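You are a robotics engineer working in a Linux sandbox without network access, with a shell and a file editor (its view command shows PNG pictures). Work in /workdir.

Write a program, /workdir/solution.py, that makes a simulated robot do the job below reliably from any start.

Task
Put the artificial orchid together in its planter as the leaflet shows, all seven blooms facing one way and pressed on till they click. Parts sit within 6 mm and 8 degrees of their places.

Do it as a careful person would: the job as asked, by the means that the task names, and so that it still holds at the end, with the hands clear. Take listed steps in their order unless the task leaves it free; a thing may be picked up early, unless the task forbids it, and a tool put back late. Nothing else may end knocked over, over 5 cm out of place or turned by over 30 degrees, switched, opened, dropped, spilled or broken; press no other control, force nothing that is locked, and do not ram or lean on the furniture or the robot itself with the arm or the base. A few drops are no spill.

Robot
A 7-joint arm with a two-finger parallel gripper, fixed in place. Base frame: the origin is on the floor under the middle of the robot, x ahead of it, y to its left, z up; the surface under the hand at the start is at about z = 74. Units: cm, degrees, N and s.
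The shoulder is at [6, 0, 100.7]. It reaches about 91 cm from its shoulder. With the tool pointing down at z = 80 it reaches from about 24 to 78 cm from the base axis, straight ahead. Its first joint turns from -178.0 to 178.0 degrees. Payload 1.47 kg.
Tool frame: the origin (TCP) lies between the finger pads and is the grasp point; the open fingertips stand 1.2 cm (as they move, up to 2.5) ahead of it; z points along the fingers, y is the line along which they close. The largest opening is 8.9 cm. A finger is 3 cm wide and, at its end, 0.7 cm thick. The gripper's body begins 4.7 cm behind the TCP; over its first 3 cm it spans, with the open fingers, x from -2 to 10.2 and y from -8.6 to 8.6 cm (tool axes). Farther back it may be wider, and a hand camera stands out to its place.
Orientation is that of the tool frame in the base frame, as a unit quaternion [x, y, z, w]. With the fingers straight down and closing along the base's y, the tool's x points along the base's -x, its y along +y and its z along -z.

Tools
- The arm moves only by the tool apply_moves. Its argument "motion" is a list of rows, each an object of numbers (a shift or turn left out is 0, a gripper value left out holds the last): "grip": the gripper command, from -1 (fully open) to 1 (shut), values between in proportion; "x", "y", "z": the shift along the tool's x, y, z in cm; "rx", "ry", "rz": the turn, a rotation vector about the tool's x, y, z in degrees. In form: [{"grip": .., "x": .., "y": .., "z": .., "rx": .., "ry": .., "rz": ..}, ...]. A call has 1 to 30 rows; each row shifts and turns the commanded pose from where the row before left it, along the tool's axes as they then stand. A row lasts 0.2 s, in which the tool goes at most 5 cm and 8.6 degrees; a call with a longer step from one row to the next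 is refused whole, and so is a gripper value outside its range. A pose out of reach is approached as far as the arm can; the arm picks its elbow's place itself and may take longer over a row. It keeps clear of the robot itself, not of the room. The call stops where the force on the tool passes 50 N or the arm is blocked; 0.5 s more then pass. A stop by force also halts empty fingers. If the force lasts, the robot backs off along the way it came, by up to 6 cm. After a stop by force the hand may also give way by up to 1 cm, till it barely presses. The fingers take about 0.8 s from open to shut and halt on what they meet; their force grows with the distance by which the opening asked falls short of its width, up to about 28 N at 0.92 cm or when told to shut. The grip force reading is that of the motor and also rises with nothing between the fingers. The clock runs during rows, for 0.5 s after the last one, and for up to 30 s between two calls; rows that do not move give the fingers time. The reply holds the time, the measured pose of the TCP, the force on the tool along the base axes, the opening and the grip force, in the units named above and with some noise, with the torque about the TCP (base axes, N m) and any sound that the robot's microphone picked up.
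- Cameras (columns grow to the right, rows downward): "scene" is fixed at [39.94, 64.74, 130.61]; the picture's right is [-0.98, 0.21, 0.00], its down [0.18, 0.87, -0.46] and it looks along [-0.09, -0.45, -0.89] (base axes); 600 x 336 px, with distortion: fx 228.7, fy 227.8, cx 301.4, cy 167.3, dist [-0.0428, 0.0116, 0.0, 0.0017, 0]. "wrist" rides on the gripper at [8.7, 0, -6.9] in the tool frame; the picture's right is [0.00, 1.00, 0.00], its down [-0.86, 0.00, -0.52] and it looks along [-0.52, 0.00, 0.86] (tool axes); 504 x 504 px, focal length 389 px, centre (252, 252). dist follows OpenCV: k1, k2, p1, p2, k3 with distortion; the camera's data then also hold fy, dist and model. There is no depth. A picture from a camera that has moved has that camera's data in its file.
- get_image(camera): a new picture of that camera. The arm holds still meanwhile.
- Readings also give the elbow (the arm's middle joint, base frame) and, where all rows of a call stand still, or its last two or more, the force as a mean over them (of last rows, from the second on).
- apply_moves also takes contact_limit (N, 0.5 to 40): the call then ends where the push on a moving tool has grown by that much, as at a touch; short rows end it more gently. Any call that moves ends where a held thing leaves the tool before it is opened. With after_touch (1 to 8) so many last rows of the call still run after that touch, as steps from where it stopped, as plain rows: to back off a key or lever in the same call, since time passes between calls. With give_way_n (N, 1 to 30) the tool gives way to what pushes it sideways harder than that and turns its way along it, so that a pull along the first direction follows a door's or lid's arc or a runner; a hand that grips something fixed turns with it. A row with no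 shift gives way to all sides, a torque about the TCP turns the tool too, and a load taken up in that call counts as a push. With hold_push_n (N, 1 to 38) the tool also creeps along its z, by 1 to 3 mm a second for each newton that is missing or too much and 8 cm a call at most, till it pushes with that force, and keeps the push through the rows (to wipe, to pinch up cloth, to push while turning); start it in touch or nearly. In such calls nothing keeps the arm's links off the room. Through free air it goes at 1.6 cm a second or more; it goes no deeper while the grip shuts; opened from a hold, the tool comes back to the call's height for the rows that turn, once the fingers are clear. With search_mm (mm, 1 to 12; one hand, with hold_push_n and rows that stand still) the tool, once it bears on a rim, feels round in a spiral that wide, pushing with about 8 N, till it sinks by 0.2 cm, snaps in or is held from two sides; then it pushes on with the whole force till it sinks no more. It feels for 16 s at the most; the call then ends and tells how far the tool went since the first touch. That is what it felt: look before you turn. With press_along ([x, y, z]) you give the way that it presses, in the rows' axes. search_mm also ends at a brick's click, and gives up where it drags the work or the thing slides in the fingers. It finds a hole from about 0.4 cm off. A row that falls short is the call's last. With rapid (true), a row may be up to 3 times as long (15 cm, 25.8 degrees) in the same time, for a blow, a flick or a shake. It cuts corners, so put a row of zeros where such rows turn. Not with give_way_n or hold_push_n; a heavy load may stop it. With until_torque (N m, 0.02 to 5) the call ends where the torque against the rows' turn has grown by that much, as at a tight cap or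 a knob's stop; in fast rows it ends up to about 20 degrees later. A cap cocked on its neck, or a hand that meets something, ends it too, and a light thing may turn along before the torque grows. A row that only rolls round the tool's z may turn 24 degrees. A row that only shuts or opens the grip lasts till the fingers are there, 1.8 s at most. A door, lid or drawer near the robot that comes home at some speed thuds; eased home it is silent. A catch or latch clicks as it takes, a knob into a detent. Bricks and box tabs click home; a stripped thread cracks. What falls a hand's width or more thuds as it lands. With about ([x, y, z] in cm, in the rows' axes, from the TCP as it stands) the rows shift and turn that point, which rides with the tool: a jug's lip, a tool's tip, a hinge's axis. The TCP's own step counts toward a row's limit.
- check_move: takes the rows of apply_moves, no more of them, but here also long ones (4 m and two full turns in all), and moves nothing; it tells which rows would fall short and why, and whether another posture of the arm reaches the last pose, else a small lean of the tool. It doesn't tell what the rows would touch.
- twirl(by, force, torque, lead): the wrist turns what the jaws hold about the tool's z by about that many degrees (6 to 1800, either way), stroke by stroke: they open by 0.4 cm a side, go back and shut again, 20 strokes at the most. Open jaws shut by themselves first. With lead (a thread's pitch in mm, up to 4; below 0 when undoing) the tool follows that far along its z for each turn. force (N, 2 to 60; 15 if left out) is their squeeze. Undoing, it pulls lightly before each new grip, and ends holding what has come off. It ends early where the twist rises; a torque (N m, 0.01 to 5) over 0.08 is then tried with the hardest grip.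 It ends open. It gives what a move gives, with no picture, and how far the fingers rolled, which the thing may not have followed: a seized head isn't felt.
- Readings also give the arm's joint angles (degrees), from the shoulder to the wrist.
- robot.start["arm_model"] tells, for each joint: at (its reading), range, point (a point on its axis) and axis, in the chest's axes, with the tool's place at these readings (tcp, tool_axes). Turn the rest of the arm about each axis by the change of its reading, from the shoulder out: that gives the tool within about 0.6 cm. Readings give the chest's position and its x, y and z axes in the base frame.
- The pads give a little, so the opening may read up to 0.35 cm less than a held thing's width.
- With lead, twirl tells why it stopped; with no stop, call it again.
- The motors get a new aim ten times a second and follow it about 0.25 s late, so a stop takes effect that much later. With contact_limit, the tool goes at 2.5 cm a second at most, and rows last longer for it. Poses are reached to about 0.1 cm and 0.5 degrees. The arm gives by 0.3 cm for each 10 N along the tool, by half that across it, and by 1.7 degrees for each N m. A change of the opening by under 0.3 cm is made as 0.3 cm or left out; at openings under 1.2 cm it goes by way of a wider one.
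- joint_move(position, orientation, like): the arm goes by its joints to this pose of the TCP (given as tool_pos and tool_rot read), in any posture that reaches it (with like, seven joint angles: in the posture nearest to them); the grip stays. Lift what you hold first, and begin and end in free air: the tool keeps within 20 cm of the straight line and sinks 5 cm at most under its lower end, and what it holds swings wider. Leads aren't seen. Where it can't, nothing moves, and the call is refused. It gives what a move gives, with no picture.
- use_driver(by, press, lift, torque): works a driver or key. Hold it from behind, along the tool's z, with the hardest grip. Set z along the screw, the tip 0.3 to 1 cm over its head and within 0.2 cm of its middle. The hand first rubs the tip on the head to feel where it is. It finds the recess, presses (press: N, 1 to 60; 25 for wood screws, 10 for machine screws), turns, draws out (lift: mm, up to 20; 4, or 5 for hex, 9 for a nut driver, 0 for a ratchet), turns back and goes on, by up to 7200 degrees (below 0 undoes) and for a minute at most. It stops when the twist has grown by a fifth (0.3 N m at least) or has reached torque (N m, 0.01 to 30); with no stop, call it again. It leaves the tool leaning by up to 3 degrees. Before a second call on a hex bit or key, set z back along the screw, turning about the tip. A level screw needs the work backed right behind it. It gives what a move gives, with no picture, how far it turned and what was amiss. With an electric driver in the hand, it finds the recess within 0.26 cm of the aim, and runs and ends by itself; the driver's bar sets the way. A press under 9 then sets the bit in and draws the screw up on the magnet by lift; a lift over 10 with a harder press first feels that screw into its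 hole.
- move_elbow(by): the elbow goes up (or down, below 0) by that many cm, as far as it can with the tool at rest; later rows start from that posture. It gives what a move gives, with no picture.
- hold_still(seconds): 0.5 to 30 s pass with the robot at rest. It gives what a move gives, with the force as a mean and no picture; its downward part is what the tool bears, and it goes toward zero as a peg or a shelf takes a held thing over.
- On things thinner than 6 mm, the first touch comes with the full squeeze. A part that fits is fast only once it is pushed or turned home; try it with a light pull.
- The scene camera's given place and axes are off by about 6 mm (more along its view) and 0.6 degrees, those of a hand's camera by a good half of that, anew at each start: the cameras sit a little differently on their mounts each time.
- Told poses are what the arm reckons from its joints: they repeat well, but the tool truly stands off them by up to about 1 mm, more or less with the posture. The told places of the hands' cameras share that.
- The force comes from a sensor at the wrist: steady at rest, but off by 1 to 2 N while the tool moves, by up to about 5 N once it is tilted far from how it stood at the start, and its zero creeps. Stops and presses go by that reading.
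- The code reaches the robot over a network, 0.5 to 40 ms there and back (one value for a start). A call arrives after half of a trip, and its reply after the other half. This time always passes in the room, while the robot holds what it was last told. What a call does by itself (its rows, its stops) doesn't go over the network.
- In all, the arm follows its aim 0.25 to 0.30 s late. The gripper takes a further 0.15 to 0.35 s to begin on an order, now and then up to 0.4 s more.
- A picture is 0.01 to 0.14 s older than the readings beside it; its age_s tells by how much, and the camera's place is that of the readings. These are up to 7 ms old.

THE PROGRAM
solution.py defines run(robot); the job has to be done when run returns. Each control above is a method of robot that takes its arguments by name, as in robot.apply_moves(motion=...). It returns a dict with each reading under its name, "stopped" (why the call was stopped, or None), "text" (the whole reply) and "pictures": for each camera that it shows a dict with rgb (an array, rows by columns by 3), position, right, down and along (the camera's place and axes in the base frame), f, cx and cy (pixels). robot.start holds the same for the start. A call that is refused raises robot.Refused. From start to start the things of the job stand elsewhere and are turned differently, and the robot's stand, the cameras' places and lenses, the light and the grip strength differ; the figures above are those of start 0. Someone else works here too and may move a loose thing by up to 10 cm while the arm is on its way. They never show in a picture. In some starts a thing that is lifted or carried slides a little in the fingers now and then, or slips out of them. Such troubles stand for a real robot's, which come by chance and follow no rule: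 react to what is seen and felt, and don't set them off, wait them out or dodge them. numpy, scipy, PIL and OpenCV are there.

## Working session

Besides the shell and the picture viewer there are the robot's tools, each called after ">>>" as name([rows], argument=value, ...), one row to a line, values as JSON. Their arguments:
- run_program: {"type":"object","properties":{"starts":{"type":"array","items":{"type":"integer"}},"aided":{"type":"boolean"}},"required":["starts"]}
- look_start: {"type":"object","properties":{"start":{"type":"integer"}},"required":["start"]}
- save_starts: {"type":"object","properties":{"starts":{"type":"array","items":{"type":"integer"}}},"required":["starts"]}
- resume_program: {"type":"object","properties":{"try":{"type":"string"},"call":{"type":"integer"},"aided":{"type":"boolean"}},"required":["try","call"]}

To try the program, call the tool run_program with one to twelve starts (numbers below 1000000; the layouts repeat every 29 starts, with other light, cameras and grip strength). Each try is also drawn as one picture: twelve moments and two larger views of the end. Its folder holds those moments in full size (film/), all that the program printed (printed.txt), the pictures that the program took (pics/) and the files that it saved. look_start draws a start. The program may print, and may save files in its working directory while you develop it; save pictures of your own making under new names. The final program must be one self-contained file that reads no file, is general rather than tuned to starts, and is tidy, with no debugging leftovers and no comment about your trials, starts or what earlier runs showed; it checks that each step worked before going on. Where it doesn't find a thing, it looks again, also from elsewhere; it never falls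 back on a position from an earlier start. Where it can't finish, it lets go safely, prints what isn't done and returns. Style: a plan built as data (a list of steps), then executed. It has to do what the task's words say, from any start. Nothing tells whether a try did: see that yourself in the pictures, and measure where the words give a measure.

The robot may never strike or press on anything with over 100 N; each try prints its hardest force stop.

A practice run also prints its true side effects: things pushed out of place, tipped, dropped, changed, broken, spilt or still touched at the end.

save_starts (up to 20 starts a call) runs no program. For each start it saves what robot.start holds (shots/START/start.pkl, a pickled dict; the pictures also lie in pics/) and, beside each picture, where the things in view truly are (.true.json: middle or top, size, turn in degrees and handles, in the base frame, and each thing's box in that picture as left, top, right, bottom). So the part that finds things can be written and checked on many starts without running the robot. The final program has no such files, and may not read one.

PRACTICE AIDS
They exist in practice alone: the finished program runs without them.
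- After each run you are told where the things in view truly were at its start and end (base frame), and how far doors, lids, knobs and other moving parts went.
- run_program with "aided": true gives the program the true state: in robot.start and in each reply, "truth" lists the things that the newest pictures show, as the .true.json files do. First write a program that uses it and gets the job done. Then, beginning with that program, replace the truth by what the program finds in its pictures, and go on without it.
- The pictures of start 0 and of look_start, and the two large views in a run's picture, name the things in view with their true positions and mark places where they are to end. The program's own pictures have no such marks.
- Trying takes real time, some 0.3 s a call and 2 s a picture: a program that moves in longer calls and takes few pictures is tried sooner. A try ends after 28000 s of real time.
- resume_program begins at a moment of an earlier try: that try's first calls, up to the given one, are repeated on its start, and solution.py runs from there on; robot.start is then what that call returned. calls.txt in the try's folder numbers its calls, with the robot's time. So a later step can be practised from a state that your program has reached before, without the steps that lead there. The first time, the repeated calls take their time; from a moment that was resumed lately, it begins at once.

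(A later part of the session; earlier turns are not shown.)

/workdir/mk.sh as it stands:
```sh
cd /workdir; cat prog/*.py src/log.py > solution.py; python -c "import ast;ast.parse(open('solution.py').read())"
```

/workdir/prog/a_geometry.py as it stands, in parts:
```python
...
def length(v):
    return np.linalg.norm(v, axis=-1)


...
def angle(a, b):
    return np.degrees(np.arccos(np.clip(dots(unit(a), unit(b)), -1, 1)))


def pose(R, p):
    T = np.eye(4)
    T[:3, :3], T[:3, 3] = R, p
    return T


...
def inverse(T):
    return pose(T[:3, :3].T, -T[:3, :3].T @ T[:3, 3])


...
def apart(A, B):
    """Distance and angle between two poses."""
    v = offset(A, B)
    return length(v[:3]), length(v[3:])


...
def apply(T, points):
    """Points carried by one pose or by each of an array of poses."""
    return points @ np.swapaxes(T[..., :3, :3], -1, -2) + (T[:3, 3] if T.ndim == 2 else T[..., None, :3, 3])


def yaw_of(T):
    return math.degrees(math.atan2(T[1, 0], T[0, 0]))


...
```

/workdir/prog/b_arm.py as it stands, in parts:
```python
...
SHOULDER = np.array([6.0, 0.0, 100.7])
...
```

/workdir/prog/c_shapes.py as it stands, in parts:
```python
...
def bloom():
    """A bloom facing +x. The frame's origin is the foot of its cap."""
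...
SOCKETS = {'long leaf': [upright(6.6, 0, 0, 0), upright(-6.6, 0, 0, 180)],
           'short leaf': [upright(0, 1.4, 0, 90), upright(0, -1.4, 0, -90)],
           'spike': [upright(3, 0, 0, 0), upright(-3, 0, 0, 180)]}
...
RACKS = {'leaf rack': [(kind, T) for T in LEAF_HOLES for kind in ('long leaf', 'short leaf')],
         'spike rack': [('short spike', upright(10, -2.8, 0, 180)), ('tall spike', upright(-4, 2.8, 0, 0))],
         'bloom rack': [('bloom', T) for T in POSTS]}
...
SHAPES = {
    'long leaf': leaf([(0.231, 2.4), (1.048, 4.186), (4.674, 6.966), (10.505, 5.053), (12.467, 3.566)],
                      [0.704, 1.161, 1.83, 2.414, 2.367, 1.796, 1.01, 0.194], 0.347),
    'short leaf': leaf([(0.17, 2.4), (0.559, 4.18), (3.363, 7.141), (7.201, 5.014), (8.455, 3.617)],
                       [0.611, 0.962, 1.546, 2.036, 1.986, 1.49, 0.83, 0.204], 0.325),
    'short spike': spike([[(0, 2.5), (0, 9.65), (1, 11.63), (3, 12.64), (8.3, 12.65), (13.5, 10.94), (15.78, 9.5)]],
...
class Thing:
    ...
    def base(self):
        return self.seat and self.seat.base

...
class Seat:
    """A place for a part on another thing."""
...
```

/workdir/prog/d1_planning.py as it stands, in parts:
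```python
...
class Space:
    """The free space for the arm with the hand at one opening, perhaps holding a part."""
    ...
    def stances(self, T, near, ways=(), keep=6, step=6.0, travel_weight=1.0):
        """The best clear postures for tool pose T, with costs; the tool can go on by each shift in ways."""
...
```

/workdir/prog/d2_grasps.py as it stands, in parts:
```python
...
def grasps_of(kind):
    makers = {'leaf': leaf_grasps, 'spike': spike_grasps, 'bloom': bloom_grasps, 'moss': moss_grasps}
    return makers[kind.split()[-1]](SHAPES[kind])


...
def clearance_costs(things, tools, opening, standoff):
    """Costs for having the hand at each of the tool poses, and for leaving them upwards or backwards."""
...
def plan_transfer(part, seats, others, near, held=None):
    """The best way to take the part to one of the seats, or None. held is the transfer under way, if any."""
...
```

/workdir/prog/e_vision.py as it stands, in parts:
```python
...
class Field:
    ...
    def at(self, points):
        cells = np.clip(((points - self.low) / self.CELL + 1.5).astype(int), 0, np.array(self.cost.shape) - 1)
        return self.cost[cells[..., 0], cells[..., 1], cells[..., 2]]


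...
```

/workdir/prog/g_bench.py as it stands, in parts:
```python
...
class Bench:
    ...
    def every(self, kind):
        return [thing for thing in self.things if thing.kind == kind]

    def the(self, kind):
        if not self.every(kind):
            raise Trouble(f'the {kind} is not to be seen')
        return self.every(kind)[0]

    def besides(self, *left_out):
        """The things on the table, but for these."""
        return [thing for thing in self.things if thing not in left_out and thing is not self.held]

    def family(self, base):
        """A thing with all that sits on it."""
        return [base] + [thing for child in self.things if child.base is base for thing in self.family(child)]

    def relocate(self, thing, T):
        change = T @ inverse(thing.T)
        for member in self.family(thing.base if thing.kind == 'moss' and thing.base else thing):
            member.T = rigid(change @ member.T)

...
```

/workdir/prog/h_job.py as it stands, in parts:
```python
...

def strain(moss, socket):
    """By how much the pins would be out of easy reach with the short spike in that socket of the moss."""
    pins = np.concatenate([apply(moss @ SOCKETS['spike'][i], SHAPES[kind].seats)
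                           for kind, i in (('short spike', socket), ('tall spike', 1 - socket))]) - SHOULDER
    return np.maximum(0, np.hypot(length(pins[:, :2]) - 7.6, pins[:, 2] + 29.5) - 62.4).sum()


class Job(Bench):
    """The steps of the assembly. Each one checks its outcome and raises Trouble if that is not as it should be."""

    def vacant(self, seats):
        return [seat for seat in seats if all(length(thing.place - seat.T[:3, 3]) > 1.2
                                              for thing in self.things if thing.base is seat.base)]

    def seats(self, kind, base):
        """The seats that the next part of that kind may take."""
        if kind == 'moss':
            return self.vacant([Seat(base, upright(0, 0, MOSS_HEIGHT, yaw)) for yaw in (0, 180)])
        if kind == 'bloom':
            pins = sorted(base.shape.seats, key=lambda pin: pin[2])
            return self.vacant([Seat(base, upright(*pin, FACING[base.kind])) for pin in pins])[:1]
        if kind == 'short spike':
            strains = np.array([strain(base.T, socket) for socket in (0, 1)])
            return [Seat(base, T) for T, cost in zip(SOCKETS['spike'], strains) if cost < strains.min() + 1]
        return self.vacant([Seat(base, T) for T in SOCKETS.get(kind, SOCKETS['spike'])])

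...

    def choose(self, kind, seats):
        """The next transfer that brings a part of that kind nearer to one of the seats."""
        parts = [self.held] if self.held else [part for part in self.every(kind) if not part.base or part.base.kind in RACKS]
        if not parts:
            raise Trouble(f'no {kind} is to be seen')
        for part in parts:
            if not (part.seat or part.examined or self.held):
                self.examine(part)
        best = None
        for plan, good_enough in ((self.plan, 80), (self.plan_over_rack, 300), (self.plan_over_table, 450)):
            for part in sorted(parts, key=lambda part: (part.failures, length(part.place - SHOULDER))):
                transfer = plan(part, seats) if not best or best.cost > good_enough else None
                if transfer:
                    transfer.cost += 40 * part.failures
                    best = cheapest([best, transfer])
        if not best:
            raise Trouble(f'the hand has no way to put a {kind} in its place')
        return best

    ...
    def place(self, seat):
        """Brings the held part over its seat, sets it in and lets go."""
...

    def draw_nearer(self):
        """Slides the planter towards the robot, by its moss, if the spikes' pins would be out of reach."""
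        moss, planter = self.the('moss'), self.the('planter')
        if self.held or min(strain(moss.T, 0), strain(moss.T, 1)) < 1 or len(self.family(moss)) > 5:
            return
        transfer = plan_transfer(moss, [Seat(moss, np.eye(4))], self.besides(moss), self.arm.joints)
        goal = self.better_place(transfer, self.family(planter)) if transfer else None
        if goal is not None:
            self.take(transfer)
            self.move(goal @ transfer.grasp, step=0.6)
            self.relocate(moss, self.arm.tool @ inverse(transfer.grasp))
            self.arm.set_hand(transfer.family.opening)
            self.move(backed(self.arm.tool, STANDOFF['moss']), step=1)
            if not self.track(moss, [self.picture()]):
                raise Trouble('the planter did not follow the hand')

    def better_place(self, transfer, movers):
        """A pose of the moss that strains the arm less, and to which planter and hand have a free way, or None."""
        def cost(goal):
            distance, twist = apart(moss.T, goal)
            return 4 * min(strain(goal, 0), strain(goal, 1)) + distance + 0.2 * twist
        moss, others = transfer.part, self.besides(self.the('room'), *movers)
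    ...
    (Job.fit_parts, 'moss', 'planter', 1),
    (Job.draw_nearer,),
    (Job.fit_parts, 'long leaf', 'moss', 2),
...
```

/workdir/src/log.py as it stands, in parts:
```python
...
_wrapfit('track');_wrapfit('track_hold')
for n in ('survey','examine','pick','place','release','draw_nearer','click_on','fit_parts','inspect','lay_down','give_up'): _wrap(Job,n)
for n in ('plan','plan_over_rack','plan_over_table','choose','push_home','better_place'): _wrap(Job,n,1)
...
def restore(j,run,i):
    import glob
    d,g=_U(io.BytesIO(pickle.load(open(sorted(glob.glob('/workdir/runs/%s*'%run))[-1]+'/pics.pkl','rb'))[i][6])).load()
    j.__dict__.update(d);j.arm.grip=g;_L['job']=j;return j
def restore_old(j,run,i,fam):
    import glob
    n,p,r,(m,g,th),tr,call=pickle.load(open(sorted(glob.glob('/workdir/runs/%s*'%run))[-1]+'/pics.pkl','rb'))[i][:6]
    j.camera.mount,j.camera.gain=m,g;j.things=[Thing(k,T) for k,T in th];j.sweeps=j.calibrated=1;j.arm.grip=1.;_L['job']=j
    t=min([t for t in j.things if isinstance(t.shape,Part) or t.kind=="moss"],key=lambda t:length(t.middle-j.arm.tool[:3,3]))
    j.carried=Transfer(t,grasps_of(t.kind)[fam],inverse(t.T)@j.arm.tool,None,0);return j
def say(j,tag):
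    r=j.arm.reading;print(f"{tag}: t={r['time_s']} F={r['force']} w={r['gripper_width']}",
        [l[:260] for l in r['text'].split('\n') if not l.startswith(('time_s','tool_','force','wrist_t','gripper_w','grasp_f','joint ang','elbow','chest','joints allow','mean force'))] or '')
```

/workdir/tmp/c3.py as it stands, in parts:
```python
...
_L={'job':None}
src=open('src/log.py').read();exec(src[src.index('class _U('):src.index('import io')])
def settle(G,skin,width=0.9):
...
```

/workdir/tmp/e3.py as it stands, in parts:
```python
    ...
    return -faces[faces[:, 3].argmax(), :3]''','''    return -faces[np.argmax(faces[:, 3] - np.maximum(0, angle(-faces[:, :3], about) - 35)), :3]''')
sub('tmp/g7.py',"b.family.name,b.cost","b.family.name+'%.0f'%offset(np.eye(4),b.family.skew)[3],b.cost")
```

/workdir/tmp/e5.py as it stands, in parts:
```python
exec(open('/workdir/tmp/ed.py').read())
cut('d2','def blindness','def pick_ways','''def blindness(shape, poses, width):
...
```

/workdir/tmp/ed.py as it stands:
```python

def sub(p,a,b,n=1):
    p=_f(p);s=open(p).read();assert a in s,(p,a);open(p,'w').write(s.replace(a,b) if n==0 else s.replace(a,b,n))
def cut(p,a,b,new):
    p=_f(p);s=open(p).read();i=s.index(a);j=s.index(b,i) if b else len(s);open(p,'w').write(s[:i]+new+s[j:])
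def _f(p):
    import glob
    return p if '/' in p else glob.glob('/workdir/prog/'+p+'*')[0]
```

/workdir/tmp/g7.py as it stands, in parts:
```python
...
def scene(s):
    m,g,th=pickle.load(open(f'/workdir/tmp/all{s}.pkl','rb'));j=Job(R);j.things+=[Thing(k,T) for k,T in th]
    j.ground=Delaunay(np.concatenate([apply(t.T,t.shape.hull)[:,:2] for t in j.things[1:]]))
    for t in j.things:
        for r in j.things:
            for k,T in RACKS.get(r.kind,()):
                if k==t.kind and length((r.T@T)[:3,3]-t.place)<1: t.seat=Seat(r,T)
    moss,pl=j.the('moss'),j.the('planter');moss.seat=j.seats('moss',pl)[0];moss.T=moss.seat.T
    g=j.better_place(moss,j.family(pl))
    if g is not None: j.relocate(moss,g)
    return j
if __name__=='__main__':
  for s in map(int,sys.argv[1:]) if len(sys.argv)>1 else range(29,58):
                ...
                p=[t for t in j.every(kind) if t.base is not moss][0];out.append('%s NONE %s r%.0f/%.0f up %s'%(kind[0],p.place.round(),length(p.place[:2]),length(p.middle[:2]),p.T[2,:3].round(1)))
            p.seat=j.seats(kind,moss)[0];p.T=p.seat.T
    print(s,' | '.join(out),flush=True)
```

```bash
cd /workdir && python - <<'E'
exec(open('/workdir/tmp/ed.py').read())
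sub('tmp/g7.py',"g=j.better_place(moss,j.family(pl))","g=j.better_place(plan_transfer(moss,[Seat(moss,np.eye(4))],j.besides(moss),j.arm.joints),j.family(pl))")
sub('tmp/g7.py',"            p.seat=j.seats","""            p.seat=j.seats""")
sub('tmp/g7.py',"    print(s,' | '","""    for kind,base,n in (('short spike','moss',1),('bloom','short spike',3),('tall spike','moss',1),('bloom','tall spike',4)):
        for _ in range(n):
            S=j.seats(kind,j.the(base))
            try: b=j.choose(kind,S);p=b.part;out.append('%s %.0f%s'%(b.family.name[0],b.cost,'' if b.seat in S else '*'))
            except Trouble: out.append('NONE '+kind);p=[t for t in j.every(kind) if not t.base or t.base.kind in RACKS][0];b=None
            p.seat=b.seat if b and b.seat in S else S[0];p.T=p.seat.T
    print(s,'|'""")
E
(python tmp/g7.py $(seq 29 43) > tmp/o1.txt &  python tmp/g7.py $(seq 44 57) > tmp/o2.txt; wait); cat tmp/o1.txt tmp/o2.txt | sed 's/([0-9]*s)//g; s/edges0/e/g; s/faces0/f/g; s/[ls] \([efcp]\)/\1/g'
```

```text
29 faces-20 230|faces-36 371*|f 143|f 244*|s 120|c 92|c 27|c 60|s 187|c 48|c 111|c 276*|c 260*
30 e 90|e 122|e 25|f 192|s 278|c 70|c 40|c 33|s 253*|c 45|c 75|c 41|c 41
31 f 170|e 178|f 125|f 204*|s 115|c 69|c 34|c 48|s 190|c 49|c 81|c 53|c 62
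32 e 64|f 219*|f 136|faces-20 300*|s 182|c 67|c 56|c 50|s 225|c 70|c 113|c 106|c 150
33 f 162|e 307|f 216|f 237*|b 73|c 78|c 30|c 29|b 33|c 28|c 62|NONE bloom|NONE bloom
34 e 18|collar0 572 REST lean 40/75|e 11|collar0 414 REST lean 30/70|s 163|c 42|c 38|c 26|b 26|c 50|c 83|c 65|c 84
35 e 18|f 214*|f 181|f 271|b 47|c 48|c 30|c 30|b 17|c 29|c 62|c 31|c 175
36 e 21|f 290*|f 128|collar0 444 REST lean 38/63|s 138|c 43|c 50|c 75|b 26|c 48|c 78|c 55|c 67
37 f 130|f 256*|f 134|f 204*|s 239|c 61|c 29|c 34|b 111|c 27|c 61|c 30|c 37
38 f 142|faces-20 251|f 126|f 200*|s 130|c 50|c 32|c 34|s 186|c 33|c 77|c 50|c 66
39 f 109|f 312*|f 195|collar0 394 REST lean 3/3|s 169|c 67|c 29|c 37|b 158|c 31|c 63|c 36|c 45
40 e 43|f 348*|f 124|f 211*|s 226*|c 62|c 29|c 36|b 35|c 27|c 61|c 30|c 30
41 f 128|f 154|e 13|f 258|s 184|c 44|c 25|c 34|b 18|c 38|c 91|c 67|c 215
42 e 16|f 230*|f 131|collar0 361 REST lean 57/44|b 84|c 45|c 36|c 27|b 16|c 26|c 75|c 28|c 31
43 e 66|faces20 340*|f 134|f 444*|s 128|c 112|c 44|c 50|s 189|c 57|c 86|c 86|c 92
44 e 20|f 133|f 123|f 439|b 90|c 50|c 32|c 32|b 27|c 30|c 124|c 33|c 42
45 f 136|f 228*|f 126|faces20 230|b 116|c 61|c 38|c 27|b 16|c 27|c 59|c 29|c 27
46 f 116|f 170|f 120|f 174*|s 125|c 316*|c 41|c 49|b 18|c 23|c 56|c 37|c 23
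47 f 130|f 271*|f 147|f 256|s 140|c 68|c 49|c 50|b 119|c 49|c 74|c 78|NONE bloom
48 e 15|faces-20 292*|e 15|f 192|s 215|c 68|c 54|c 65|b 140|c 72|c 103|c 262|NONE bloom
49 e 68|faces-20 326|f 150|f 167*|s 185|c 68|c 33|c 43|s 235|c 48|c 82|c 70|c 105
50 f 134|f 233*|f 163|f 215*|s 112|c 43|c 61|c 40|b 83|c 48|c 69|c 50|c 57
51 f 135|f 176|f 133|f 211*|s 172|c 376*|c 27|c 168|b 47|c 29|c 62|c 45|c 65
52 f 143|f 264|f 126|f 138|s 161|c 85|c 26|c 26|b 43|c 24|c 56|c 28|c 293
53 f 143|f 174|f 136|f 170*|b 94|c 86|c 25|c 50|b 12|c 40|c 56|c 27|c 23
54 e 17|faces20 278|f 126|f 238|b 71|c 51|c 29|c 28|b 16|c 27|c 60|c 30|c 27
55 e 57|f 153|f 126|faces20 239*|b 69|c 48|c 30|c 29|b 17|c 56|c 62|c 31|NONE bloom
56 f 109|f 182|f 156|f 196*|s 225|c 87|c 34|c 51|s 213|c 47|c 87|c 116|c 96
57 e 63|faces36 444*|e 21|f 165|s 128|c 110|c 36|c 35|b 181|c 43|c 83|c 29|c 31
```

```bash
cd /workdir && cat > tmp/g11.py <<'E'
import sys;__name__='x'
exec(open('/workdir/tmp/g7.py').read())
for s in map(int,sys.argv[1:]):
    j=scene(s);moss=j.the('moss')
    for kind in ('long leaf','short leaf'):
        for t,T in zip(j.every(kind),SOCKETS[kind]): t.seat=Seat(moss,T);t.T=t.seat.T
    for kind,base,n in (('short spike','moss',1),('bloom','short spike',3),('tall spike','moss',1),('bloom','tall spike',4)):
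        for _ in range(n):
            S=j.seats(kind,j.the(base))
            try: b=j.choose(kind,S);p=b.part
            except Trouble: b=None;p=[t for t in j.every(kind) if not t.base or t.base.kind in RACKS][0]
            if kind=='bloom' and (not b or b.cost>200):
                f=grasps_of('bloom')[0];O=j.besides(p);sp=Space(O,4);print(s,base,'pin',S[0].T[:3,3].round(),'r',length(S[0].T[:2,3]).round(),'facing',round(yaw_of(S[0].T)-np.degrees(np.arctan2(*S[0].T[1::-1,3]))),'bloom',p.place.round(),p.base and p.base.kind)
                for nm,T,w in (('pick',p.T,pick_ways),('place',S[0].T,place_ways)):
                    c=clearance_costs(O,T@f.poses,f.opening,3);lean=angle(f.poses[:,:3,2],-Z).round();ok=np.isfinite(c)
                    st=[min(sp.stances(w(T@G,3)[0],j.arm.joints,w(T@G,3)[1])[1],default=np.inf) if o else np.inf for G,o in zip(f.poses,ok)]
                    print('  ',nm,{int(a):(int(ok[lean==a].sum()),float(np.min(np.array(st)[lean==a]).round())) for a in np.unique(lean)})
            p.seat=b.seat if b and b.seat in S else S[0];p.T=p.seat.T
E
(python tmp/g11.py 33 47 46 > tmp/o1.txt &  python tmp/g11.py 55 48 51 > tmp/o2.txt; wait); cat tmp/o1.txt tmp/o2.txt
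```

```text
33 tall spike pin [ 26.  48. 104.] r 55.0 facing -5 bloom [42. 35. 77.] bloom rack
   pick {0: (0, inf), 15: (0, inf), 30: (0, inf), 45: (0, inf), 60: (0, inf), 75: (0, inf), 90: (0, inf)}
   place {0: (12, 126.0), 15: (10, 118.0), 30: (6, 76.0), 45: (6, 54.0), 60: (6, 76.0), 75: (12, 115.0), 90: (24, 146.0)}
33 tall spike pin [ 21.  51. 104.] r 55.0 facing -11 bloom [47. 30. 77.] bloom rack
   pick {0: (0, inf), 15: (0, inf), 30: (0, inf), 45: (3, inf), 60: (0, inf), 75: (0, inf), 90: (0, inf)}
   place {0: (12, 85.0), 15: (10, 101.0), 30: (6, 54.0), 45: (6, 52.0), 60: (10, 72.0), 75: (14, 119.0), 90: (28, 145.0)}
47 tall spike pin [ 51.  28. 104.] r 58.0 facing -156 bloom [54. 19. 77.] bloom rack
   pick {0: (0, inf), 15: (0, inf), 30: (0, inf), 45: (0, inf), 60: (0, inf), 75: (0, inf), 90: (0, inf)}
   place {0: (12, 96.0), 15: (10, 152.0), 30: (0, inf), 45: (0, inf), 60: (0, inf), 75: (0, inf), 90: (0, inf)}
46 short spike pin [73.  6. 94.] r 74.0 facing 99 bloom [ 38. -18.  77.] bloom rack
   pick {0: (12, 96.0), 15: (10, 96.0), 30: (6, 92.0), 45: (6, 109.0), 60: (0, inf), 75: (0, inf), 90: (0, inf)}
   place {0: (12, 423.0), 15: (0, inf), 30: (0, inf), 45: (0, inf), 60: (0, inf), 75: (0, inf), 90: (0, inf)}
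55 tall spike pin [ 58.  12. 104.] r 59.0 facing -35 bloom [ 44. -13.  77.] bloom rack
   pick {0: (0, inf), 15: (0, inf), 30: (0, inf), 45: (0, inf), 60: (0, inf), 75: (0, inf), 90: (0, inf)}
   place {0: (12, 27.0), 15: (10, 56.0), 30: (6, 27.0), 45: (6, 43.0), 60: (10, 67.0), 75: (14, 154.0), 90: (28, 140.0)}
48 tall spike pin [ 50.  26. 104.] r 56.0 facing -160 bloom [63. 18. 77.] bloom rack
   pick {0: (0, inf), 15: (5, 489.0), 30: (0, inf), 45: (0, inf), 60: (0, inf), 75: (0, inf), 90: (0, inf)}
   place {0: (12, 98.0), 15: (10, 105.0), 30: (0, inf), 45: (0, inf), 60: (0, inf), 75: (0, inf), 90: (0, inf)}
48 tall spike pin [ 54.  22. 104.] r 58.0 facing -155 bloom [58. 12. 77.] bloom rack
   pick {0: (0, inf), 15: (0, inf), 30: (0, inf), 45: (0, inf), 60: (0, inf), 75: (0, inf), 90: (0, inf)}
   place {0: (12, 94.0), 15: (10, 139.0), 30: (0, inf), 45: (0, inf), 60: (0, inf), 75: (0, inf), 90: (0, inf)}
51 short spike pin [60. 47. 94.] r 77.0 facing 92 bloom [56. 10. 77.] bloom rack
   pick {0: (12, 80.0), 15: (10, 87.0), 30: (6, 144.0), 45: (0, inf), 60: (0, inf), 75: (0, inf), 90: (0, inf)}
   place {0: (0, inf), 15: (0, inf), 30: (0, inf), 45: (0, inf), 60: (0, inf), 75: (0, inf), 90: (0, inf)}
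```

```bash
cd /workdir && cat > tmp/e6.py <<'E'
exec(open('/workdir/tmp/ed.py').read())
cut('h_','def strain(','class Job','''def overreach(moss, socket):
    """By how much the pins would be out of easy reach with the short spike in that socket of the moss."""
    pins = np.concatenate([apply(moss @ SOCKETS['spike'][i], SHAPES[kind].seats)
                           for kind, i in (('short spike', socket), ('tall spike', 1 - socket))]) - SHOULDER
    return np.maximum(0, np.hypot(length(pins[:, :2]) - 7.6, pins[:, 2] + 29.5) - 62.4).sum()


def overhang(moss, bloom):
    """By how much the finished orchid would stand in the way of a hand over that bloom."""
    x, y, _ = apply(inverse(moss), bloom.place)
    return max(0, 11 - math.hypot(max(0, abs(x) - 17), y))


''')
sub('h_','strains = np.array([strain(base.T, socket) for socket in (0, 1)])','costs = [overreach(base.T, socket) for socket in (0, 1)]')
sub('h_','''zip(SOCKETS['spike'], strains) if cost < strains.min() + 1]''','''zip(SOCKETS['spike'], costs) if cost < min(costs) + 1]''')
sub('h_','''            for part in sorted(parts, key=lambda part: (part.failures, length(part.place - SHOULDER))):''','''            for part in sorted(parts, key=lambda part: (self.delay(part), length(part.place - SHOULDER))):''')
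sub('h_','transfer.cost += 40 * part.failures','transfer.cost += self.delay(part) - min(map(self.delay, parts))')
sub('h_','''    def choose(self''','''    def delay(self, part):
        """A cost that puts off a part that gave trouble, and brings forward a bloom that will be hard to get at."""
        return 40 * part.failures - (25 * overhang(self.the('moss').T, part) if part.kind == 'bloom' else 0)

    def choose(self''')
sub('h_','''    def draw_nearer(self):
        """Slides the planter towards the robot, by its moss, if the spikes' pins would be out of reach."""''','''    def strain(self, moss):
        """How hard it would be to fit the blooms with the moss at that pose."""
        crowding = sorted(overhang(moss, bloom) for bloom in self.every('bloom'))
        return min(overreach(moss, 0), overreach(moss, 1)) + sum(crowding[:-2]) + 0.4 * sum(crowding[-2:])

    def make_room(self):
        """Slides the planter, by its moss, if the pins would be out of reach or the blooms hard to get at."""''')
sub('h_','min(strain(moss.T, 0), strain(moss.T, 1)) < 1','self.strain(moss.T) < 1.5')
sub('h_','4 * min(strain(goal, 0), strain(goal, 1))','4 * self.strain(goal)')
sub('h_','Job.draw_nearer','Job.make_room',0)
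sub('src/log.py',"'draw_nearer'","'make_room'")
cut('tmp/g7.py',"    g=j.better_place","if __name__","""    room(j)
    return j
def room(j):
    moss,pl=j.the('moss'),j.the('planter');s0=j.strain(moss.T)
    t=s0>=1.5 and plan_transfer(moss,[Seat(moss,np.eye(4))],j.besides(moss),j.arm.joints)
    g=j.better_place(t,j.family(pl)) if t else None;d=0
    if g is not None: d=apart(moss.T,g)[0];j.relocate(moss,g)
    return 'M%.0f>%.0f/%.0fcm'%(s0,j.strain(moss.T),d)
""")
E
python tmp/e6.py; cat > tmp/g12.py <<'E'
import sys;__name__='x'
exec(open('/workdir/tmp/g7.py').read().replace("    room(j)\n","    j.msg=room(j)\n"))
for s in map(int,sys.argv[1:]):
    j=scene(s);moss=j.the('moss');out=[j.msg]
    for kind in ('long leaf','short leaf'):
        for t,T in zip(j.every(kind),SOCKETS[kind]): t.seat=Seat(moss,T);t.T=t.seat.T
    out.append(room(j))
    for kind,base,n in (('short spike','moss',1),('bloom','short spike',3),('tall spike','moss',1),('bloom','tall spike',4)):
        for _ in range(n):
            S=j.seats(kind,j.the(base))
            try: b=j.choose(kind,S);p=b.part;out.append('%s%.0f%s'%(b.family.name[0].replace('c',''),b.cost,'' if b.seat in S else '*'))
            except Trouble: out.append('NONE');p=[t for t in j.every(kind) if not t.base or t.base.kind in RACKS][0];b=None
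            p.seat=b.seat if b and b.seat in S else S[0];p.T=p.seat.T
    print(s,*[o for o in out if o!='M0>0/0cm'],flush=True)
E
(python tmp/g12.py $(seq 29 43) > tmp/o1.txt &  python tmp/g12.py $(seq 44 57) > tmp/o2.txt; wait); cat tmp/o1.txt tmp/o2.txt
```

```text
29 M5>0/6cm s120 101 26 36 s187 55 95 50 61
30 M12>0/6cm s278 70 40 33 s253* 45 75 41 41
31 M1>1/0cm M1>1/0cm s115 69 34 39 s190 49 81 53 62
32 M6>0/3cm s182 67 56 50 s225 70 113 106 150
33 M6>1/10cm M1>1/0cm b74 64 55 31 b34 29 70 32 30
34 s163 42 38 26 b26 50 83 65 84
35 M3>3/0cm M3>3/0cm b47 210 200 203 b17 161 62 32 47
36 M2>2/0cm M2>2/0cm s138 86 53 30 b26 49 77 55 67
37 M16>0/4cm s239 61 29 34 b111 27 61 30 37
38 s130 50 32 34 s186 33 77 50 66
39 M29>0/7cm s169 67 29 37 b158 31 63 36 45
40 s226* 62 29 36 b35 27 61 30 30
41 s184 44 25 34 b18 38 91 67 215
42 b84 45 36 27 b16 26 75 28 31
43 M9>0/3cm s129 84 53 48 s208 57 101 92 111
44 M3>0/4cm b90 50 32 32 b27 30 124 33 42
45 b116 62 28 27 b16 27 59 29 27
46 M2>2/0cm M2>0/2cm s124 88 25 46 b16 40 56 26 23
47 M3>3/0cm M3>0/4cm s143 67 73 49 b119 48 68 45 62
48 M8>0/9cm s210 66 77 82 b140 87 89 103 86
49 M45>0/18cm s185 68 33 43 s235 48 82 70 105
50 s112 43 61 40 b83 48 69 50 57
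51 M8>8/0cm M8>0/7cm s173 67 25 26 b47 28 62 45 65
52 M7>0/6cm s161 85 26 26 b43 24 56 28 293
53 b94 86 25 50 b12 40 56 27 23
54 b71 46 28 36 b16 27 60 30 27
55 M4>0/8cm b69 80 74 30 b17 29 65 32 29
56 M25>0/13cm s225 87 34 51 s213 47 87 116 96
57 M3>0/3cm s128 110 36 35 b181 43 83 29 31
```

```bash
cd /workdir && sh mk.sh
```

```text
(no output)
```

>>> run_program(starts=[33,35,30,34,36,57], aided=true)

```text
start 33: the program ran to its end; ended at 339 s after 256 calls; force stops 0; side effects: none; picture: runs/034_start33/film.png
truly, at the start (base frame, cm): stone planter middle [29.5, 45.7, 77.5], turned -33.0 degrees; moss block middle [30.1, 22.2, 76.0], turned -24.0 degrees; long leaf middle [5.8, 68.4, 75.3], turned -91.0 degrees; long leaf middle [15.4, 77.5, 78.7], turned 138.0 degrees; short leaf middle [32.2, 59.3, 75.2], turned 64.0 degrees; short leaf middle [10.8, 45.6, 75.2], turned 46.0 degrees; short flower spike middle [55.8, 31.7, 82.7], turned -49.0 degrees; tall flower spike middle [59.8, 35.6, 86.7], turned -49.0 degrees; orchid bloom middle [41.7, 34.4, 78.5], turned -44.0 degrees; orchid bloom middle [46.6, 29.7, 78.5], turned -44.0 degrees; orchid bloom middle [51.5, 25.0, 78.5], turned -44.0 degrees; orchid bloom middle [56.4, 20.3, 78.5], turned -44.0 degrees; orchid bloom middle [39.4, 27.2, 78.5], turned -44.0 degrees; orchid bloom middle [44.3, 22.4, 78.5], turned -44.0 degrees; orchid bloom middle [49.3, 17.7, 78.5], turned -44.0 degrees; bloom peg block middle [46.6, 24.8, 75.9], turned -44.0 degrees
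truly, at the end (base frame, cm): stone planter middle [23.3, 50.1, 77.5], turned -44.0 degrees; moss block middle [23.3, 50.2, 80.4], turned -44.0 degrees; long leaf middle [29.4, 32.4, 75.3], turned -111.0 degrees; long leaf middle [15.4, 77.5, 78.7], turned 138.0 degrees; short leaf middle [32.2, 59.3, 75.2], turned 64.0 degrees; short leaf middle [10.8, 45.6, 75.2], turned 46.0 degrees; short flower spike middle [55.8, 31.7, 82.7], turned -49.0 degrees; tall flower spike middle [59.8, 35.6, 86.7], turned -49.0 degrees; orchid bloom middle [41.7, 34.4, 78.5], turned -44.0 degrees; orchid bloom middle [46.6, 29.7, 78.5], turned -44.0 degrees; orchid bloom middle [51.5, 25.0, 78.5], turned -44.0 degrees; orchid bloom middle [56.4, 20.3, 78.5], turned -44.0 degrees; orchid bloom middle [39.4, 27.2, 78.5], turned -44.0 degrees; orchid bloom middle [44.3, 22.4, 78.5], turned -44.0 degrees; orchid bloom middle [49.3, 17.7, 78.5], turned -44.0 degrees; bloom peg block middle [46.6, 24.8, 75.9], turned -44.0 degrees
Looking again: the planter did not follow the hand.
Looking again: the moss is not where it was.
Looking again: the moss is not where it was.
Looking again: the moss is not where it was.
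Not done: the moss has 0 of 2 of the part "long leaf".
Not done: the moss has 0 of 2 of the part "short leaf".
Not done: the moss has 0 of 1 of the part "short spike".
Not done: the short spike has 0 of 3 of the part "bloom".
Not done: the moss has 0 of 1 of the part "tall spike".
Not done: the tall spike has 0 of 4 of the part "bloom".
The orchid has not passed its last check.

start 35: the program ran to its end; ended at 938 s after 759 calls; force stops 0; side effects: none; picture: runs/034_start35/film.png
truly, at the start (base frame, cm): stone planter middle [47.6, 7.5, 77.5], turned 62.0 degrees; moss block middle [32.8, 9.2, 76.0], turned -97.0 degrees; long leaf middle [67.8, 32.7, 75.3], turned -12.0 degrees; long leaf middle [47.7, 34.2, 78.7], turned 81.0 degrees; short leaf middle [28.3, 43.3, 75.2], turned 104.0 degrees; short leaf middle [31.3, 19.9, 75.2], turned -152.0 degrees; short flower spike middle [50.1, -19.2, 82.7], turned -101.0 degrees; tall flower spike middle [55.7, -19.9, 86.7], turned -101.0 degrees; orchid bloom middle [38.8, -11.5, 78.5], turned -90.0 degrees; orchid bloom middle [38.8, -18.3, 78.5], turned -90.0 degrees; orchid bloom middle [38.9, -25.1, 78.5], turned -90.0 degrees; orchid bloom middle [38.9, -31.9, 78.5], turned -90.0 degrees; orchid bloom middle [32.0, -14.9, 78.5], turned -90.0 degrees; orchid bloom middle [32.1, -21.7, 78.5], turned -90.0 degrees; orchid bloom middle [32.1, -28.5, 78.5], turned -90.0 degrees; bloom peg block middle [35.3, -21.7, 75.9], turned -90.0 degrees
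truly, at the end (base frame, cm): stone planter middle [47.6, 7.5, 77.5], turned 62.0 degrees; moss block middle [47.6, 7.6, 80.4], turned -118.0 degrees; long leaf middle [41.8, -3.6, 84.2], turned -118.0 degrees; long leaf middle [53.5, 18.8, 84.2], turned 62.0 degrees; short leaf middle [42.8, 10.1, 84.2], turned 152.0 degrees; short leaf middle [52.5, 5.1, 84.2], turned -28.0 degrees; short flower spike middle [52.7, 17.4, 88.2], turned -118.0 degrees; tall flower spike middle [43.6, 0.2, 92.2], turned -118.0 degrees; orchid bloom middle [47.4, 8.2, 103.0], turned -117.0 degrees; orchid bloom middle [50.3, 13.4, 97.3], turned -117.0 degrees; orchid bloom middle [42.4, -1.3, 105.0], turned -118.0 degrees; orchid bloom middle [52.8, 18.1, 97.2], turned -117.0 degrees; orchid bloom middle [55.2, 22.7, 95.3], turned -118.0 degrees; orchid bloom middle [40.1, -5.9, 102.6], turned -118.0 degrees; orchid bloom middle [44.9, 3.4, 105.0], turned -118.0 degrees; leaf block middle [43.4, 30.7, 75.5], turned -99.0 degrees
The orchid is put together.

start 30: the program ran to its end; ended at 992 s after 736 calls; force stops 0; side effects: none; picture: runs/034_start30/film.png
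truly, at the start (base frame, cm): stone planter middle [46.6, 48.7, 77.5], turned 163.0 degrees; moss block middle [32.7, 38.4, 76.0], turned -71.0 degrees; long leaf middle [30.5, 69.6, 78.7], turned 129.0 degrees; long leaf middle [24.8, 64.9, 78.7], turned 129.0 degrees; short leaf middle [20.3, 58.7, 78.8], turned 129.0 degrees; short leaf middle [10.2, 54.0, 75.2], turned -78.0 degrees; short flower spike middle [69.7, 29.2, 82.7], turned -48.0 degrees; tall flower spike middle [73.7, 33.2, 86.7], turned -48.0 degrees; orchid bloom middle [54.8, 28.7, 78.5], turned -61.0 degrees; orchid bloom middle [58.1, 22.7, 78.5], turned -61.0 degrees; orchid bloom middle [61.4, 16.8, 78.5], turned -61.0 degrees; orchid bloom middle [64.7, 10.8, 78.5], turned -61.0 degrees; orchid bloom middle [50.5, 22.4, 78.5], turned -61.0 degrees; orchid bloom middle [53.8, 16.4, 78.5], turned -61.0 degrees; orchid bloom middle [57.1, 10.5, 78.5], turned -61.0 degrees; bloom peg block middle [56.7, 18.0, 75.9], turned -61.0 degrees
truly, at the end (base frame, cm): stone planter middle [41.7, 46.4, 77.5], turned 162.0 degrees; moss block middle [41.7, 46.4, 80.4], turned -18.0 degrees; long leaf middle [53.7, 42.6, 84.2], turned -18.0 degrees; long leaf middle [29.6, 50.3, 84.2], turned 162.0 degrees; short leaf middle [40.1, 41.2, 84.2], turned -108.0 degrees; short leaf middle [43.3, 51.6, 84.2], turned 72.0 degrees; short flower spike middle [52.2, 43.1, 88.2], turned 162.0 degrees; tall flower spike middle [33.6, 49.0, 92.2], turned 162.0 degrees; orchid bloom middle [42.2, 46.5, 103.0], turned 162.0 degrees; orchid bloom middle [27.1, 51.4, 102.6], turned 163.0 degrees; orchid bloom middle [37.0, 48.2, 105.0], turned 163.0 degrees; orchid bloom middle [32.0, 49.8, 105.0], turned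 163.0 degrees; orchid bloom middle [47.9, 44.8, 97.3], turned 162.0 degrees; orchid bloom middle [57.8, 41.6, 95.3], turned 161.0 degrees; orchid bloom middle [52.9, 43.2, 97.2], turned 161.0 degrees; bloom peg block middle [56.6, 18.1, 75.9], turned -61.0 degrees
The orchid is put together.

start 34: the program ran to its end; ended at 290 s after 202 calls; force stops 0; side effects: none; picture: runs/034_start34/film.png
truly, at the start (base frame, cm): stone planter middle [59.4, 0.8, 77.5], turned 84.0 degrees; moss block middle [39.1, -5.7, 76.0], turned 45.0 degrees; long leaf middle [59.6, 23.6, 78.7], turned 90.0 degrees; long leaf middle [80.1, 18.0, 78.6], turned 2.0 degrees; short leaf middle [46.6, 22.8, 76.9], turned -55.0 degrees; short leaf middle [45.1, 6.6, 78.1], turned -112.0 degrees; short flower spike middle [59.7, -36.2, 82.7], turned -86.0 degrees; tall flower spike middle [65.2, -35.5, 86.7], turned -86.0 degrees; orchid bloom middle [51.2, -27.6, 78.5], turned -94.0 degrees; orchid bloom middle [50.7, -34.4, 78.5], turned -94.0 degrees; orchid bloom middle [50.2, -41.2, 78.5], turned -94.0 degrees; orchid bloom middle [49.7, -47.9, 78.5], turned -94.0 degrees; orchid bloom middle [44.2, -30.5, 78.5], turned -94.0 degrees; orchid bloom middle [43.7, -37.3, 78.5], turned -94.0 degrees; orchid bloom middle [43.2, -44.1, 78.5], turned -94.0 degrees; leaf block middle [48.5, 19.5, 75.5], turned -90.0 degrees
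truly, at the end (base frame, cm): stone planter middle [59.4, 0.8, 77.5], turned 84.0 degrees; moss block middle [59.3, 0.7, 80.4], turned 84.0 degrees; long leaf middle [60.6, 13.3, 84.2], turned 84.0 degrees; short leaf middle [46.6, 22.8, 76.9], turned -55.0 degrees; short leaf middle [44.9, 6.1, 78.2], turned -111.0 degrees; short flower spike middle [59.7, -36.2, 82.7], turned -86.0 degrees; tall flower spike middle [65.2, -35.5, 86.7], turned -86.0 degrees; orchid bloom middle [51.2, -27.6, 78.5], turned -94.0 degrees; orchid bloom middle [50.7, -34.4, 78.5], turned -94.0 degrees; orchid bloom middle [50.2, -41.2, 78.5], turned -94.0 degrees; orchid bloom middle [49.7, -47.9, 78.5], turned -94.0 degrees; orchid bloom middle [44.2, -30.5, 78.5], turned -94.0 degrees; orchid bloom middle [43.7, -37.3, 78.5], turned -94.0 degrees; orchid bloom middle [43.2, -44.1, 78.5], turned -94.0 degrees
Looking again: no long leaf is to be seen.
Looking again: no long leaf is to be seen.
Looking again: no long leaf is to be seen.
Looking again: no long leaf is to be seen.
Not done: the moss has 1 of 2 of the part "long leaf".
Not done: the moss has 0 of 2 of the part "short leaf".
Not done: the moss has 0 of 1 of the part "short spike".
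Not done: the short spike has 0 of 3 of the part "bloom".
Not done: the moss has 0 of 1 of the part "tall spike".
Not done: the tall spike has 0 of 4 of the part "bloom".
The orchid has not passed its last check.

start 36: the program ran to its end; ended at 112 s after 51 calls; force stops 0; side effects: none; picture: runs/034_start36/film.png
truly, at the start (base frame, cm): stone planter middle [42.7, 40.6, 77.5], turned -44.0 degrees; moss block middle [44.3, 9.3, 76.0], turned -53.0 degrees; long leaf middle [26.4, 75.3, 75.3], turned -147.0 degrees; long leaf middle [25.2, 55.6, 78.7], turned 118.0 degrees; short leaf middle [4.6, 41.3, 74.9], turned 148.0 degrees; short leaf middle [45.6, 69.9, 78.2], turned -11.0 degrees; short flower spike middle [66.0, 18.9, 82.7], turned -43.0 degrees; tall flower spike middle [69.6, 23.2, 86.7], turned -43.0 degrees; orchid bloom middle [52.9, 22.9, 78.5], turned -46.0 degrees; orchid bloom middle [57.6, 18.0, 78.5], turned -46.0 degrees; orchid bloom middle [62.3, 13.1, 78.5], turned -46.0 degrees; orchid bloom middle [67.0, 8.2, 78.5], turned -46.0 degrees; orchid bloom middle [50.4, 15.8, 78.5], turned -46.0 degrees; orchid bloom middle [55.1, 10.8, 78.5], turned -46.0 degrees; orchid bloom middle [59.8, 5.9, 78.5], turned -46.0 degrees; bloom peg block middle [57.4, 13.1, 75.9], turned -46.0 degrees
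truly, at the end (base frame, cm): stone planter middle [42.7, 40.6, 77.5], turned -44.0 degrees; moss block middle [44.3, 9.3, 76.0], turned -53.0 degrees; long leaf middle [26.4, 75.3, 75.3], turned -147.0 degrees; long leaf middle [25.2, 55.6, 78.7], turned 118.0 degrees; short leaf middle [4.6, 41.3, 74.9], turned 148.0 degrees; short leaf middle [45.7, 69.9, 78.2], turned -11.0 degrees; short flower spike middle [66.0, 18.9, 82.7], turned -43.0 degrees; tall flower spike middle [69.6, 23.2, 86.7], turned -43.0 degrees; orchid bloom middle [52.9, 22.9, 78.5], turned -46.0 degrees; orchid bloom middle [57.6, 18.0, 78.5], turned -46.0 degrees; orchid bloom middle [62.3, 13.1, 78.5], turned -46.0 degrees; orchid bloom middle [67.0, 8.2, 78.5], turned -46.0 degrees; orchid bloom middle [50.4, 15.8, 78.5], turned -46.0 degrees; orchid bloom middle [55.1, 10.8, 78.5], turned -46.0 degrees; orchid bloom middle [59.8, 5.9, 78.5], turned -46.0 degrees; bloom peg block middle [57.4, 13.1, 75.9], turned -46.0 degrees
Looking again: the moss is not where it was.
Looking again: the arm cannot get a view of the table.
Looking again: the arm cannot get a view of the table.
Looking again: the arm cannot get a view of the table.
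Not done: the planter has 0 of 1 of the part "moss".
Not done: the moss has 0 of 2 of the part "long leaf".
Not done: the moss has 0 of 2 of the part "short leaf".
Not done: the moss has 0 of 1 of the part "short spike".
Not done: the short spike has 0 of 3 of the part "bloom".
Not done: the moss has 0 of 1 of the part "tall spike".
Not done: the tall spike has 0 of 4 of the part "bloom".
The orchid has not passed its last check.

start 57: the program ran to its end; ended at 1228 s after 854 calls; force stops 1, the hardest at 50 N; side effects: none; picture: runs/034_start57/film.png
truly, at the start (base frame, cm): stone planter middle [38.5, 47.9, 77.5], turned 111.0 degrees; moss block middle [34.8, 31.6, 76.0], turned 142.0 degrees; long leaf middle [36.0, 76.8, 75.3], turned 146.0 degrees; long leaf middle [21.8, 65.0, 78.7], turned 129.0 degrees; short leaf middle [17.3, 58.8, 78.8], turned 129.0 degrees; short leaf middle [17.0, 49.7, 75.2], turned 171.0 degrees; short flower spike middle [65.9, 28.5, 82.7], turned -46.0 degrees; tall flower spike middle [69.7, 32.6, 86.7], turned -46.0 degrees; orchid bloom middle [54.0, 25.1, 78.5], turned -61.0 degrees; orchid bloom middle [57.3, 19.2, 78.5], turned -61.0 degrees; orchid bloom middle [60.6, 13.2, 78.5], turned -61.0 degrees; orchid bloom middle [63.8, 7.2, 78.5], turned -61.0 degrees; orchid bloom middle [49.7, 18.9, 78.5], turned -61.0 degrees; orchid bloom middle [53.0, 12.9, 78.5], turned -61.0 degrees; orchid bloom middle [56.2, 6.9, 78.5], turned -61.0 degrees; spike block middle [66.6, 31.8, 75.5], turned -46.0 degrees
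truly, at the end (base frame, cm): stone planter middle [37.2, 46.6, 77.5], turned 113.0 degrees; moss block middle [37.2, 46.7, 80.4], turned 113.0 degrees; long leaf middle [32.2, 58.3, 84.2], turned 113.0 degrees; long leaf middle [42.2, 35.1, 84.2], turned -67.0 degrees; short leaf middle [32.2, 44.6, 84.2], turned -157.0 degrees; short leaf middle [42.2, 48.9, 84.2], turned 23.0 degrees; short flower spike middle [32.7, 56.8, 88.2], turned -67.0 degrees; tall flower spike middle [40.5, 39.0, 92.2], turned -67.0 degrees; orchid bloom middle [43.1, 32.5, 102.6], turned -69.0 degrees; orchid bloom middle [32.1, 57.3, 97.2], turned -67.0 degrees; orchid bloom middle [34.2, 52.4, 97.3], turned -67.0 degrees; orchid bloom middle [36.8, 47.1, 103.0], turned -67.0 degrees; orchid bloom middle [27.4, 45.4, 74.9], turned -110.0 degrees; orchid bloom middle [22.9, 40.1, 74.9], turned 115.0 degrees; orchid bloom middle [30.1, 62.0, 95.3], turned -66.0 degrees; spike block middle [66.5, 31.8, 75.5], turned -46.0 degrees
Looking again: the short leaf does not sit in its place.
Looking again: the bloom is not where it was.
Looking again: the bloom is not where it was.
Looking again: the hand has no way to put a bloom in its place.
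Not done: the tall spike has 2 of 4 of the part "bloom".
The orchid has not passed its last check.
```

```bash
cd /workdir; python tmp/sum.py 034_start57 | cut -c1-260; python tmp/sum.py 034_start35 | grep -v bloom | cut -c1-200;  python tmp/sum.py 034_start30 | grep -v bloom | cut -c1-200; for s in 33 36; do echo == $s; grep -vE "plan|choose" runs/034_start$s/log.txt | cut -c1-150 | awk '$1>'$([ $s = 33 ] && echo 108 || echo 60) | head -22; done
```

```text
== 034_start57
74 moss sides0 0/0>planter c37: w5.59 S(0.03 0.17 0°) w5.59
136 long leaf edges0 13/15>moss c59: w4.98 t-0.11 S(0.02 0.02 0°)
183 long leaf faces36 17/75>moss c400: w0.99 t-2.4 f8s(-2.4) S(0.16 -0.11 1°)
260 short leaf edges0 2/0>moss c15: w4.14 t-0.08 S(0.02 0.01 1°)
301 short leaf faces0 22/76>leaf rack c214: w1.06 t-0.01 S(0.10 -0.08 0°) <#50 short leaf (0.0, 249)> !the short leaf does not sit in its place@348
 <#59 short leaf (0.01, 320)>
408 short leaf collar0 50/57>room c357: w1.37 t0.
461 short leaf collar0 3/75>leaf rack c284: w1.41 t-0.18 S(0.04 0.08 0°)
515 short leaf edges0 1/0>moss c22: w4.14 t-0.09 S(0.06 -0.01 0°)
561 short spike stem0 59/60>moss c130: w0.61 t-2.61 f6s(-2.26) S(0.08 0.19 0°)
611 bloom cap0 2/65>room c318: w1.44 t-0.31 <#90 bloom (0.1, 191)> !the bloom is not where it was@674
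706 bloom cap0 3/65>room c316: w1.44 t-0.36 <#103 bloom (0.12, 241)> !the bloom is not where it was@797
856 bloom cap0 3/65>room c384: w1.44 t-0.28 {snap} S(0.24 -0.15 1°)
947 bloom cap0 3/2>short spike c89: w1.44 t-0.31 {snap} S(0.17 0.06 0°)
1007 bloom cap0 3/2>short spike c111: w1.44 t-0.26 {snap} S(0.20 -0.06 1°)
1055 tall spike stem0 45/45>moss c187: w0.61 t-2.4 f23s(0.35 none) S(0.13 0.03 2°)
1120 bloom cap0 3/2>tall spike c98: w1.44 t-0.27 {snap} S(0.06 -0.00 0°)
1181 bloom cap0 2/2>tall spike c148: w1.44 t-0.31 {snap} S(0.08 -0.04 0°) !the hand has no way to put a bloom in its place@1228
1228.1  END cpu 223 12
== 034_start35
74 moss sides0 0/0>planter c37: w5.59 S(0.03 0.22 0°)
120 long leaf edges0 2/0>moss c14: w4.97 t-0.15 S(0.01 0.05 0°)
160 long leaf faces0 9/66>leaf rack c183: w0.91 t-0.21 S(0.02 0.11 0°)
201 long leaf edges0 1/0>moss c15: w4.97 t-2.45 f6s(-2.15) S(0.09 0.03 1°)
271 short leaf faces0 18/73>moss c175: w1.12 t-0.12 S(0.08 0.02 0°)
324 short leaf edges0 2/0>moss c15: w4.16 t-1.53 S(0.06 0.11 1°)
374 short leaf faces0 25/59>moss c274: w0.91 t-0.12 S(0.03 0.02 0°)
418 short leaf edges0 2/0>moss c14: w4.16 t-0.15 S(0.01 0.05 0°)
464 short spike bend0 28/30>moss c49: w0.6 t-0.08 S(0.03 -0.01 0°)
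683 tall spike bend0 2/0>moss c10: w0.6 t-0.29 S(0.02 0.19 0°)
937.7  END cpu 102 14
== 034_start30
70 moss sides0 0/0>planter c45: w5.6 S(0.03 0.02 0°) w5.6
126 long leaf edges0 13/15>moss c88: w5.0 t-0.83 S(0.03 -0.00 0°)
170 long leaf edges0 28/30>moss c121: w4.97 t-0.05 S(0.09 -0.06 0°)
230 short leaf edges0 2/0>moss c20: w4.17 t-0.05 S(0.09 -0.05 0°)
279 short leaf faces0 15/71>moss c199: w1.08 t-2.35 f23s(0.03 none) S(0.24 0.02 2°)
345 short leaf edges0 13/15>moss c28: w4.17 t-2.14 f21s(-0.16 none) S(0.49 -0.31 1°)
414 short spike stem0 29/30>moss c283: w0.63 t-2.58 f7s(-2.38) S(0.24 0.13 1°)
466 short spike bend0 1/0>moss c13: w0.59 t-2.44 f10s(-2.38) S(0.40 -0.05 0°)
665 tall spike stem0 29/30>leaf rack c211: w0.59 t-0.13 S(0.12 0.04 0°)
713 tall spike bend0 1/0>moss c13: w0.59 t-2.4 f22s(-0.01 none) S(0.12 0.09 1°)
992.2  END cpu 88 14
== 33
 109.0      #16 track_hold moss True ((1.0, 192), (1.0, 192), 3) [-0.  0. -0.] [ 0. -0.  0.] err [-0.1  0.1  0.1]
 113.9      #17 track moss True (1.0, 192) [-0.01  0.    0.04] [-0.  -0.   0.1] err [0. 0. 0.]
 113.9  make_room
 113.9   better_place <moss[29.4,45.7,82.4] sides0 lean 0/0 seat:moss[0.0,0.0,0.0]0 cost 30> [2] -> [21.4 51.7 82.4] 
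 118.7    #18 track moss True (1.0, 192) [-0.02  0.    0.01] [-0.  0.  0.] err [-0.  0.  0.]
 122.3     move 4 left [-0.   -0.03  0.01] F [0.1 0.3 0. ] w 7.48 
 122.3     shut w 5.6 F [-0.1, 0.5, 0.1]
 132.9    #19 track moss False (0.38, 192) [0. 0. 0.] [0. 0. 0.] err [-0.9  0.8 -0.1]
 132.9  survey
 162.0    #28 track bloom rack True (1.0, 207) [-0.01  0.   -0.02] [-0. -0. -0.] 
 162.0    #28 track spike rack True (1.0, 191) [-0.   -0.01 -0.06] [-0. -0. -0.] 
 162.0    #28 track leaf rack True (1.0, 290) [ 0.03 -0.   -0.07] [ 0.   0.  -0.1] err [-0.   0.1 -0. ]
 162.0    #28 track short leaf True (0.96, 529) [ 0.02 -0.01 -0.02] [-0.  0.  0.] err [ 0.  -0.   0.1]
 162.0    #28 track short leaf True (0.91, 508) [ 0.03  0.01 -0.07] [ 0.5 -0.4  1.3] err [ 0.1 -0.   0. ]
 162.0    #28 track long leaf True (0.97, 647) [ 0.1  -0.01  0.1 ] [-0.7 -0.2 -1. ] err [-0.2  0.1 -0.1]
 162.0  make_room
 162.0  fit_parts long leaf moss 2
 162.0    examine long leaf[7.8,74.4,74.8]
 170.7     go [7] -> False 
 170.7     go [7] -> False 
 182.6      #30 track long leaf True (0.96, 582) [-0.03 -0.03  0.17] [1.1 0.5 0.3] err [-0.1  0.   0. ]
 182.6   pick <long leaf[7.7,74.3,75.0] faces0 lean 16/70 seat:moss[6.6,0.0,0.0]0 cost 187>
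== 36
  80.8    #10 track moss False (0.38, 384) [0. 0. 0.] [0. 0. 0.] err [ 0. -0.  0.]
  80.8   TROUBLE the moss is not where it was
  80.8  survey
  81.7   go [8] -> False 
  81.7   go [8] -> False 
  81.7   go [8] -> False 
  81.7   go [8] -> False 
  81.7   go [8] -> False 
  81.7   go [8] -> False 
  81.7   go [8] -> False 
  81.7   go [8] -> False 
  81.7   go [8] -> False 
  81.7   TROUBLE the arm cannot get a view of the table
  81.7  survey
  96.5   go [8] -> False 
  96.5   go [8] -> False 
  96.5   go [8] -> False 
  96.5   go [8] -> False 
  96.5   go [8] -> False 
  96.5   go [8] -> False 
  96.5   go [8] -> False 
  96.5   go [8] -> False 
```

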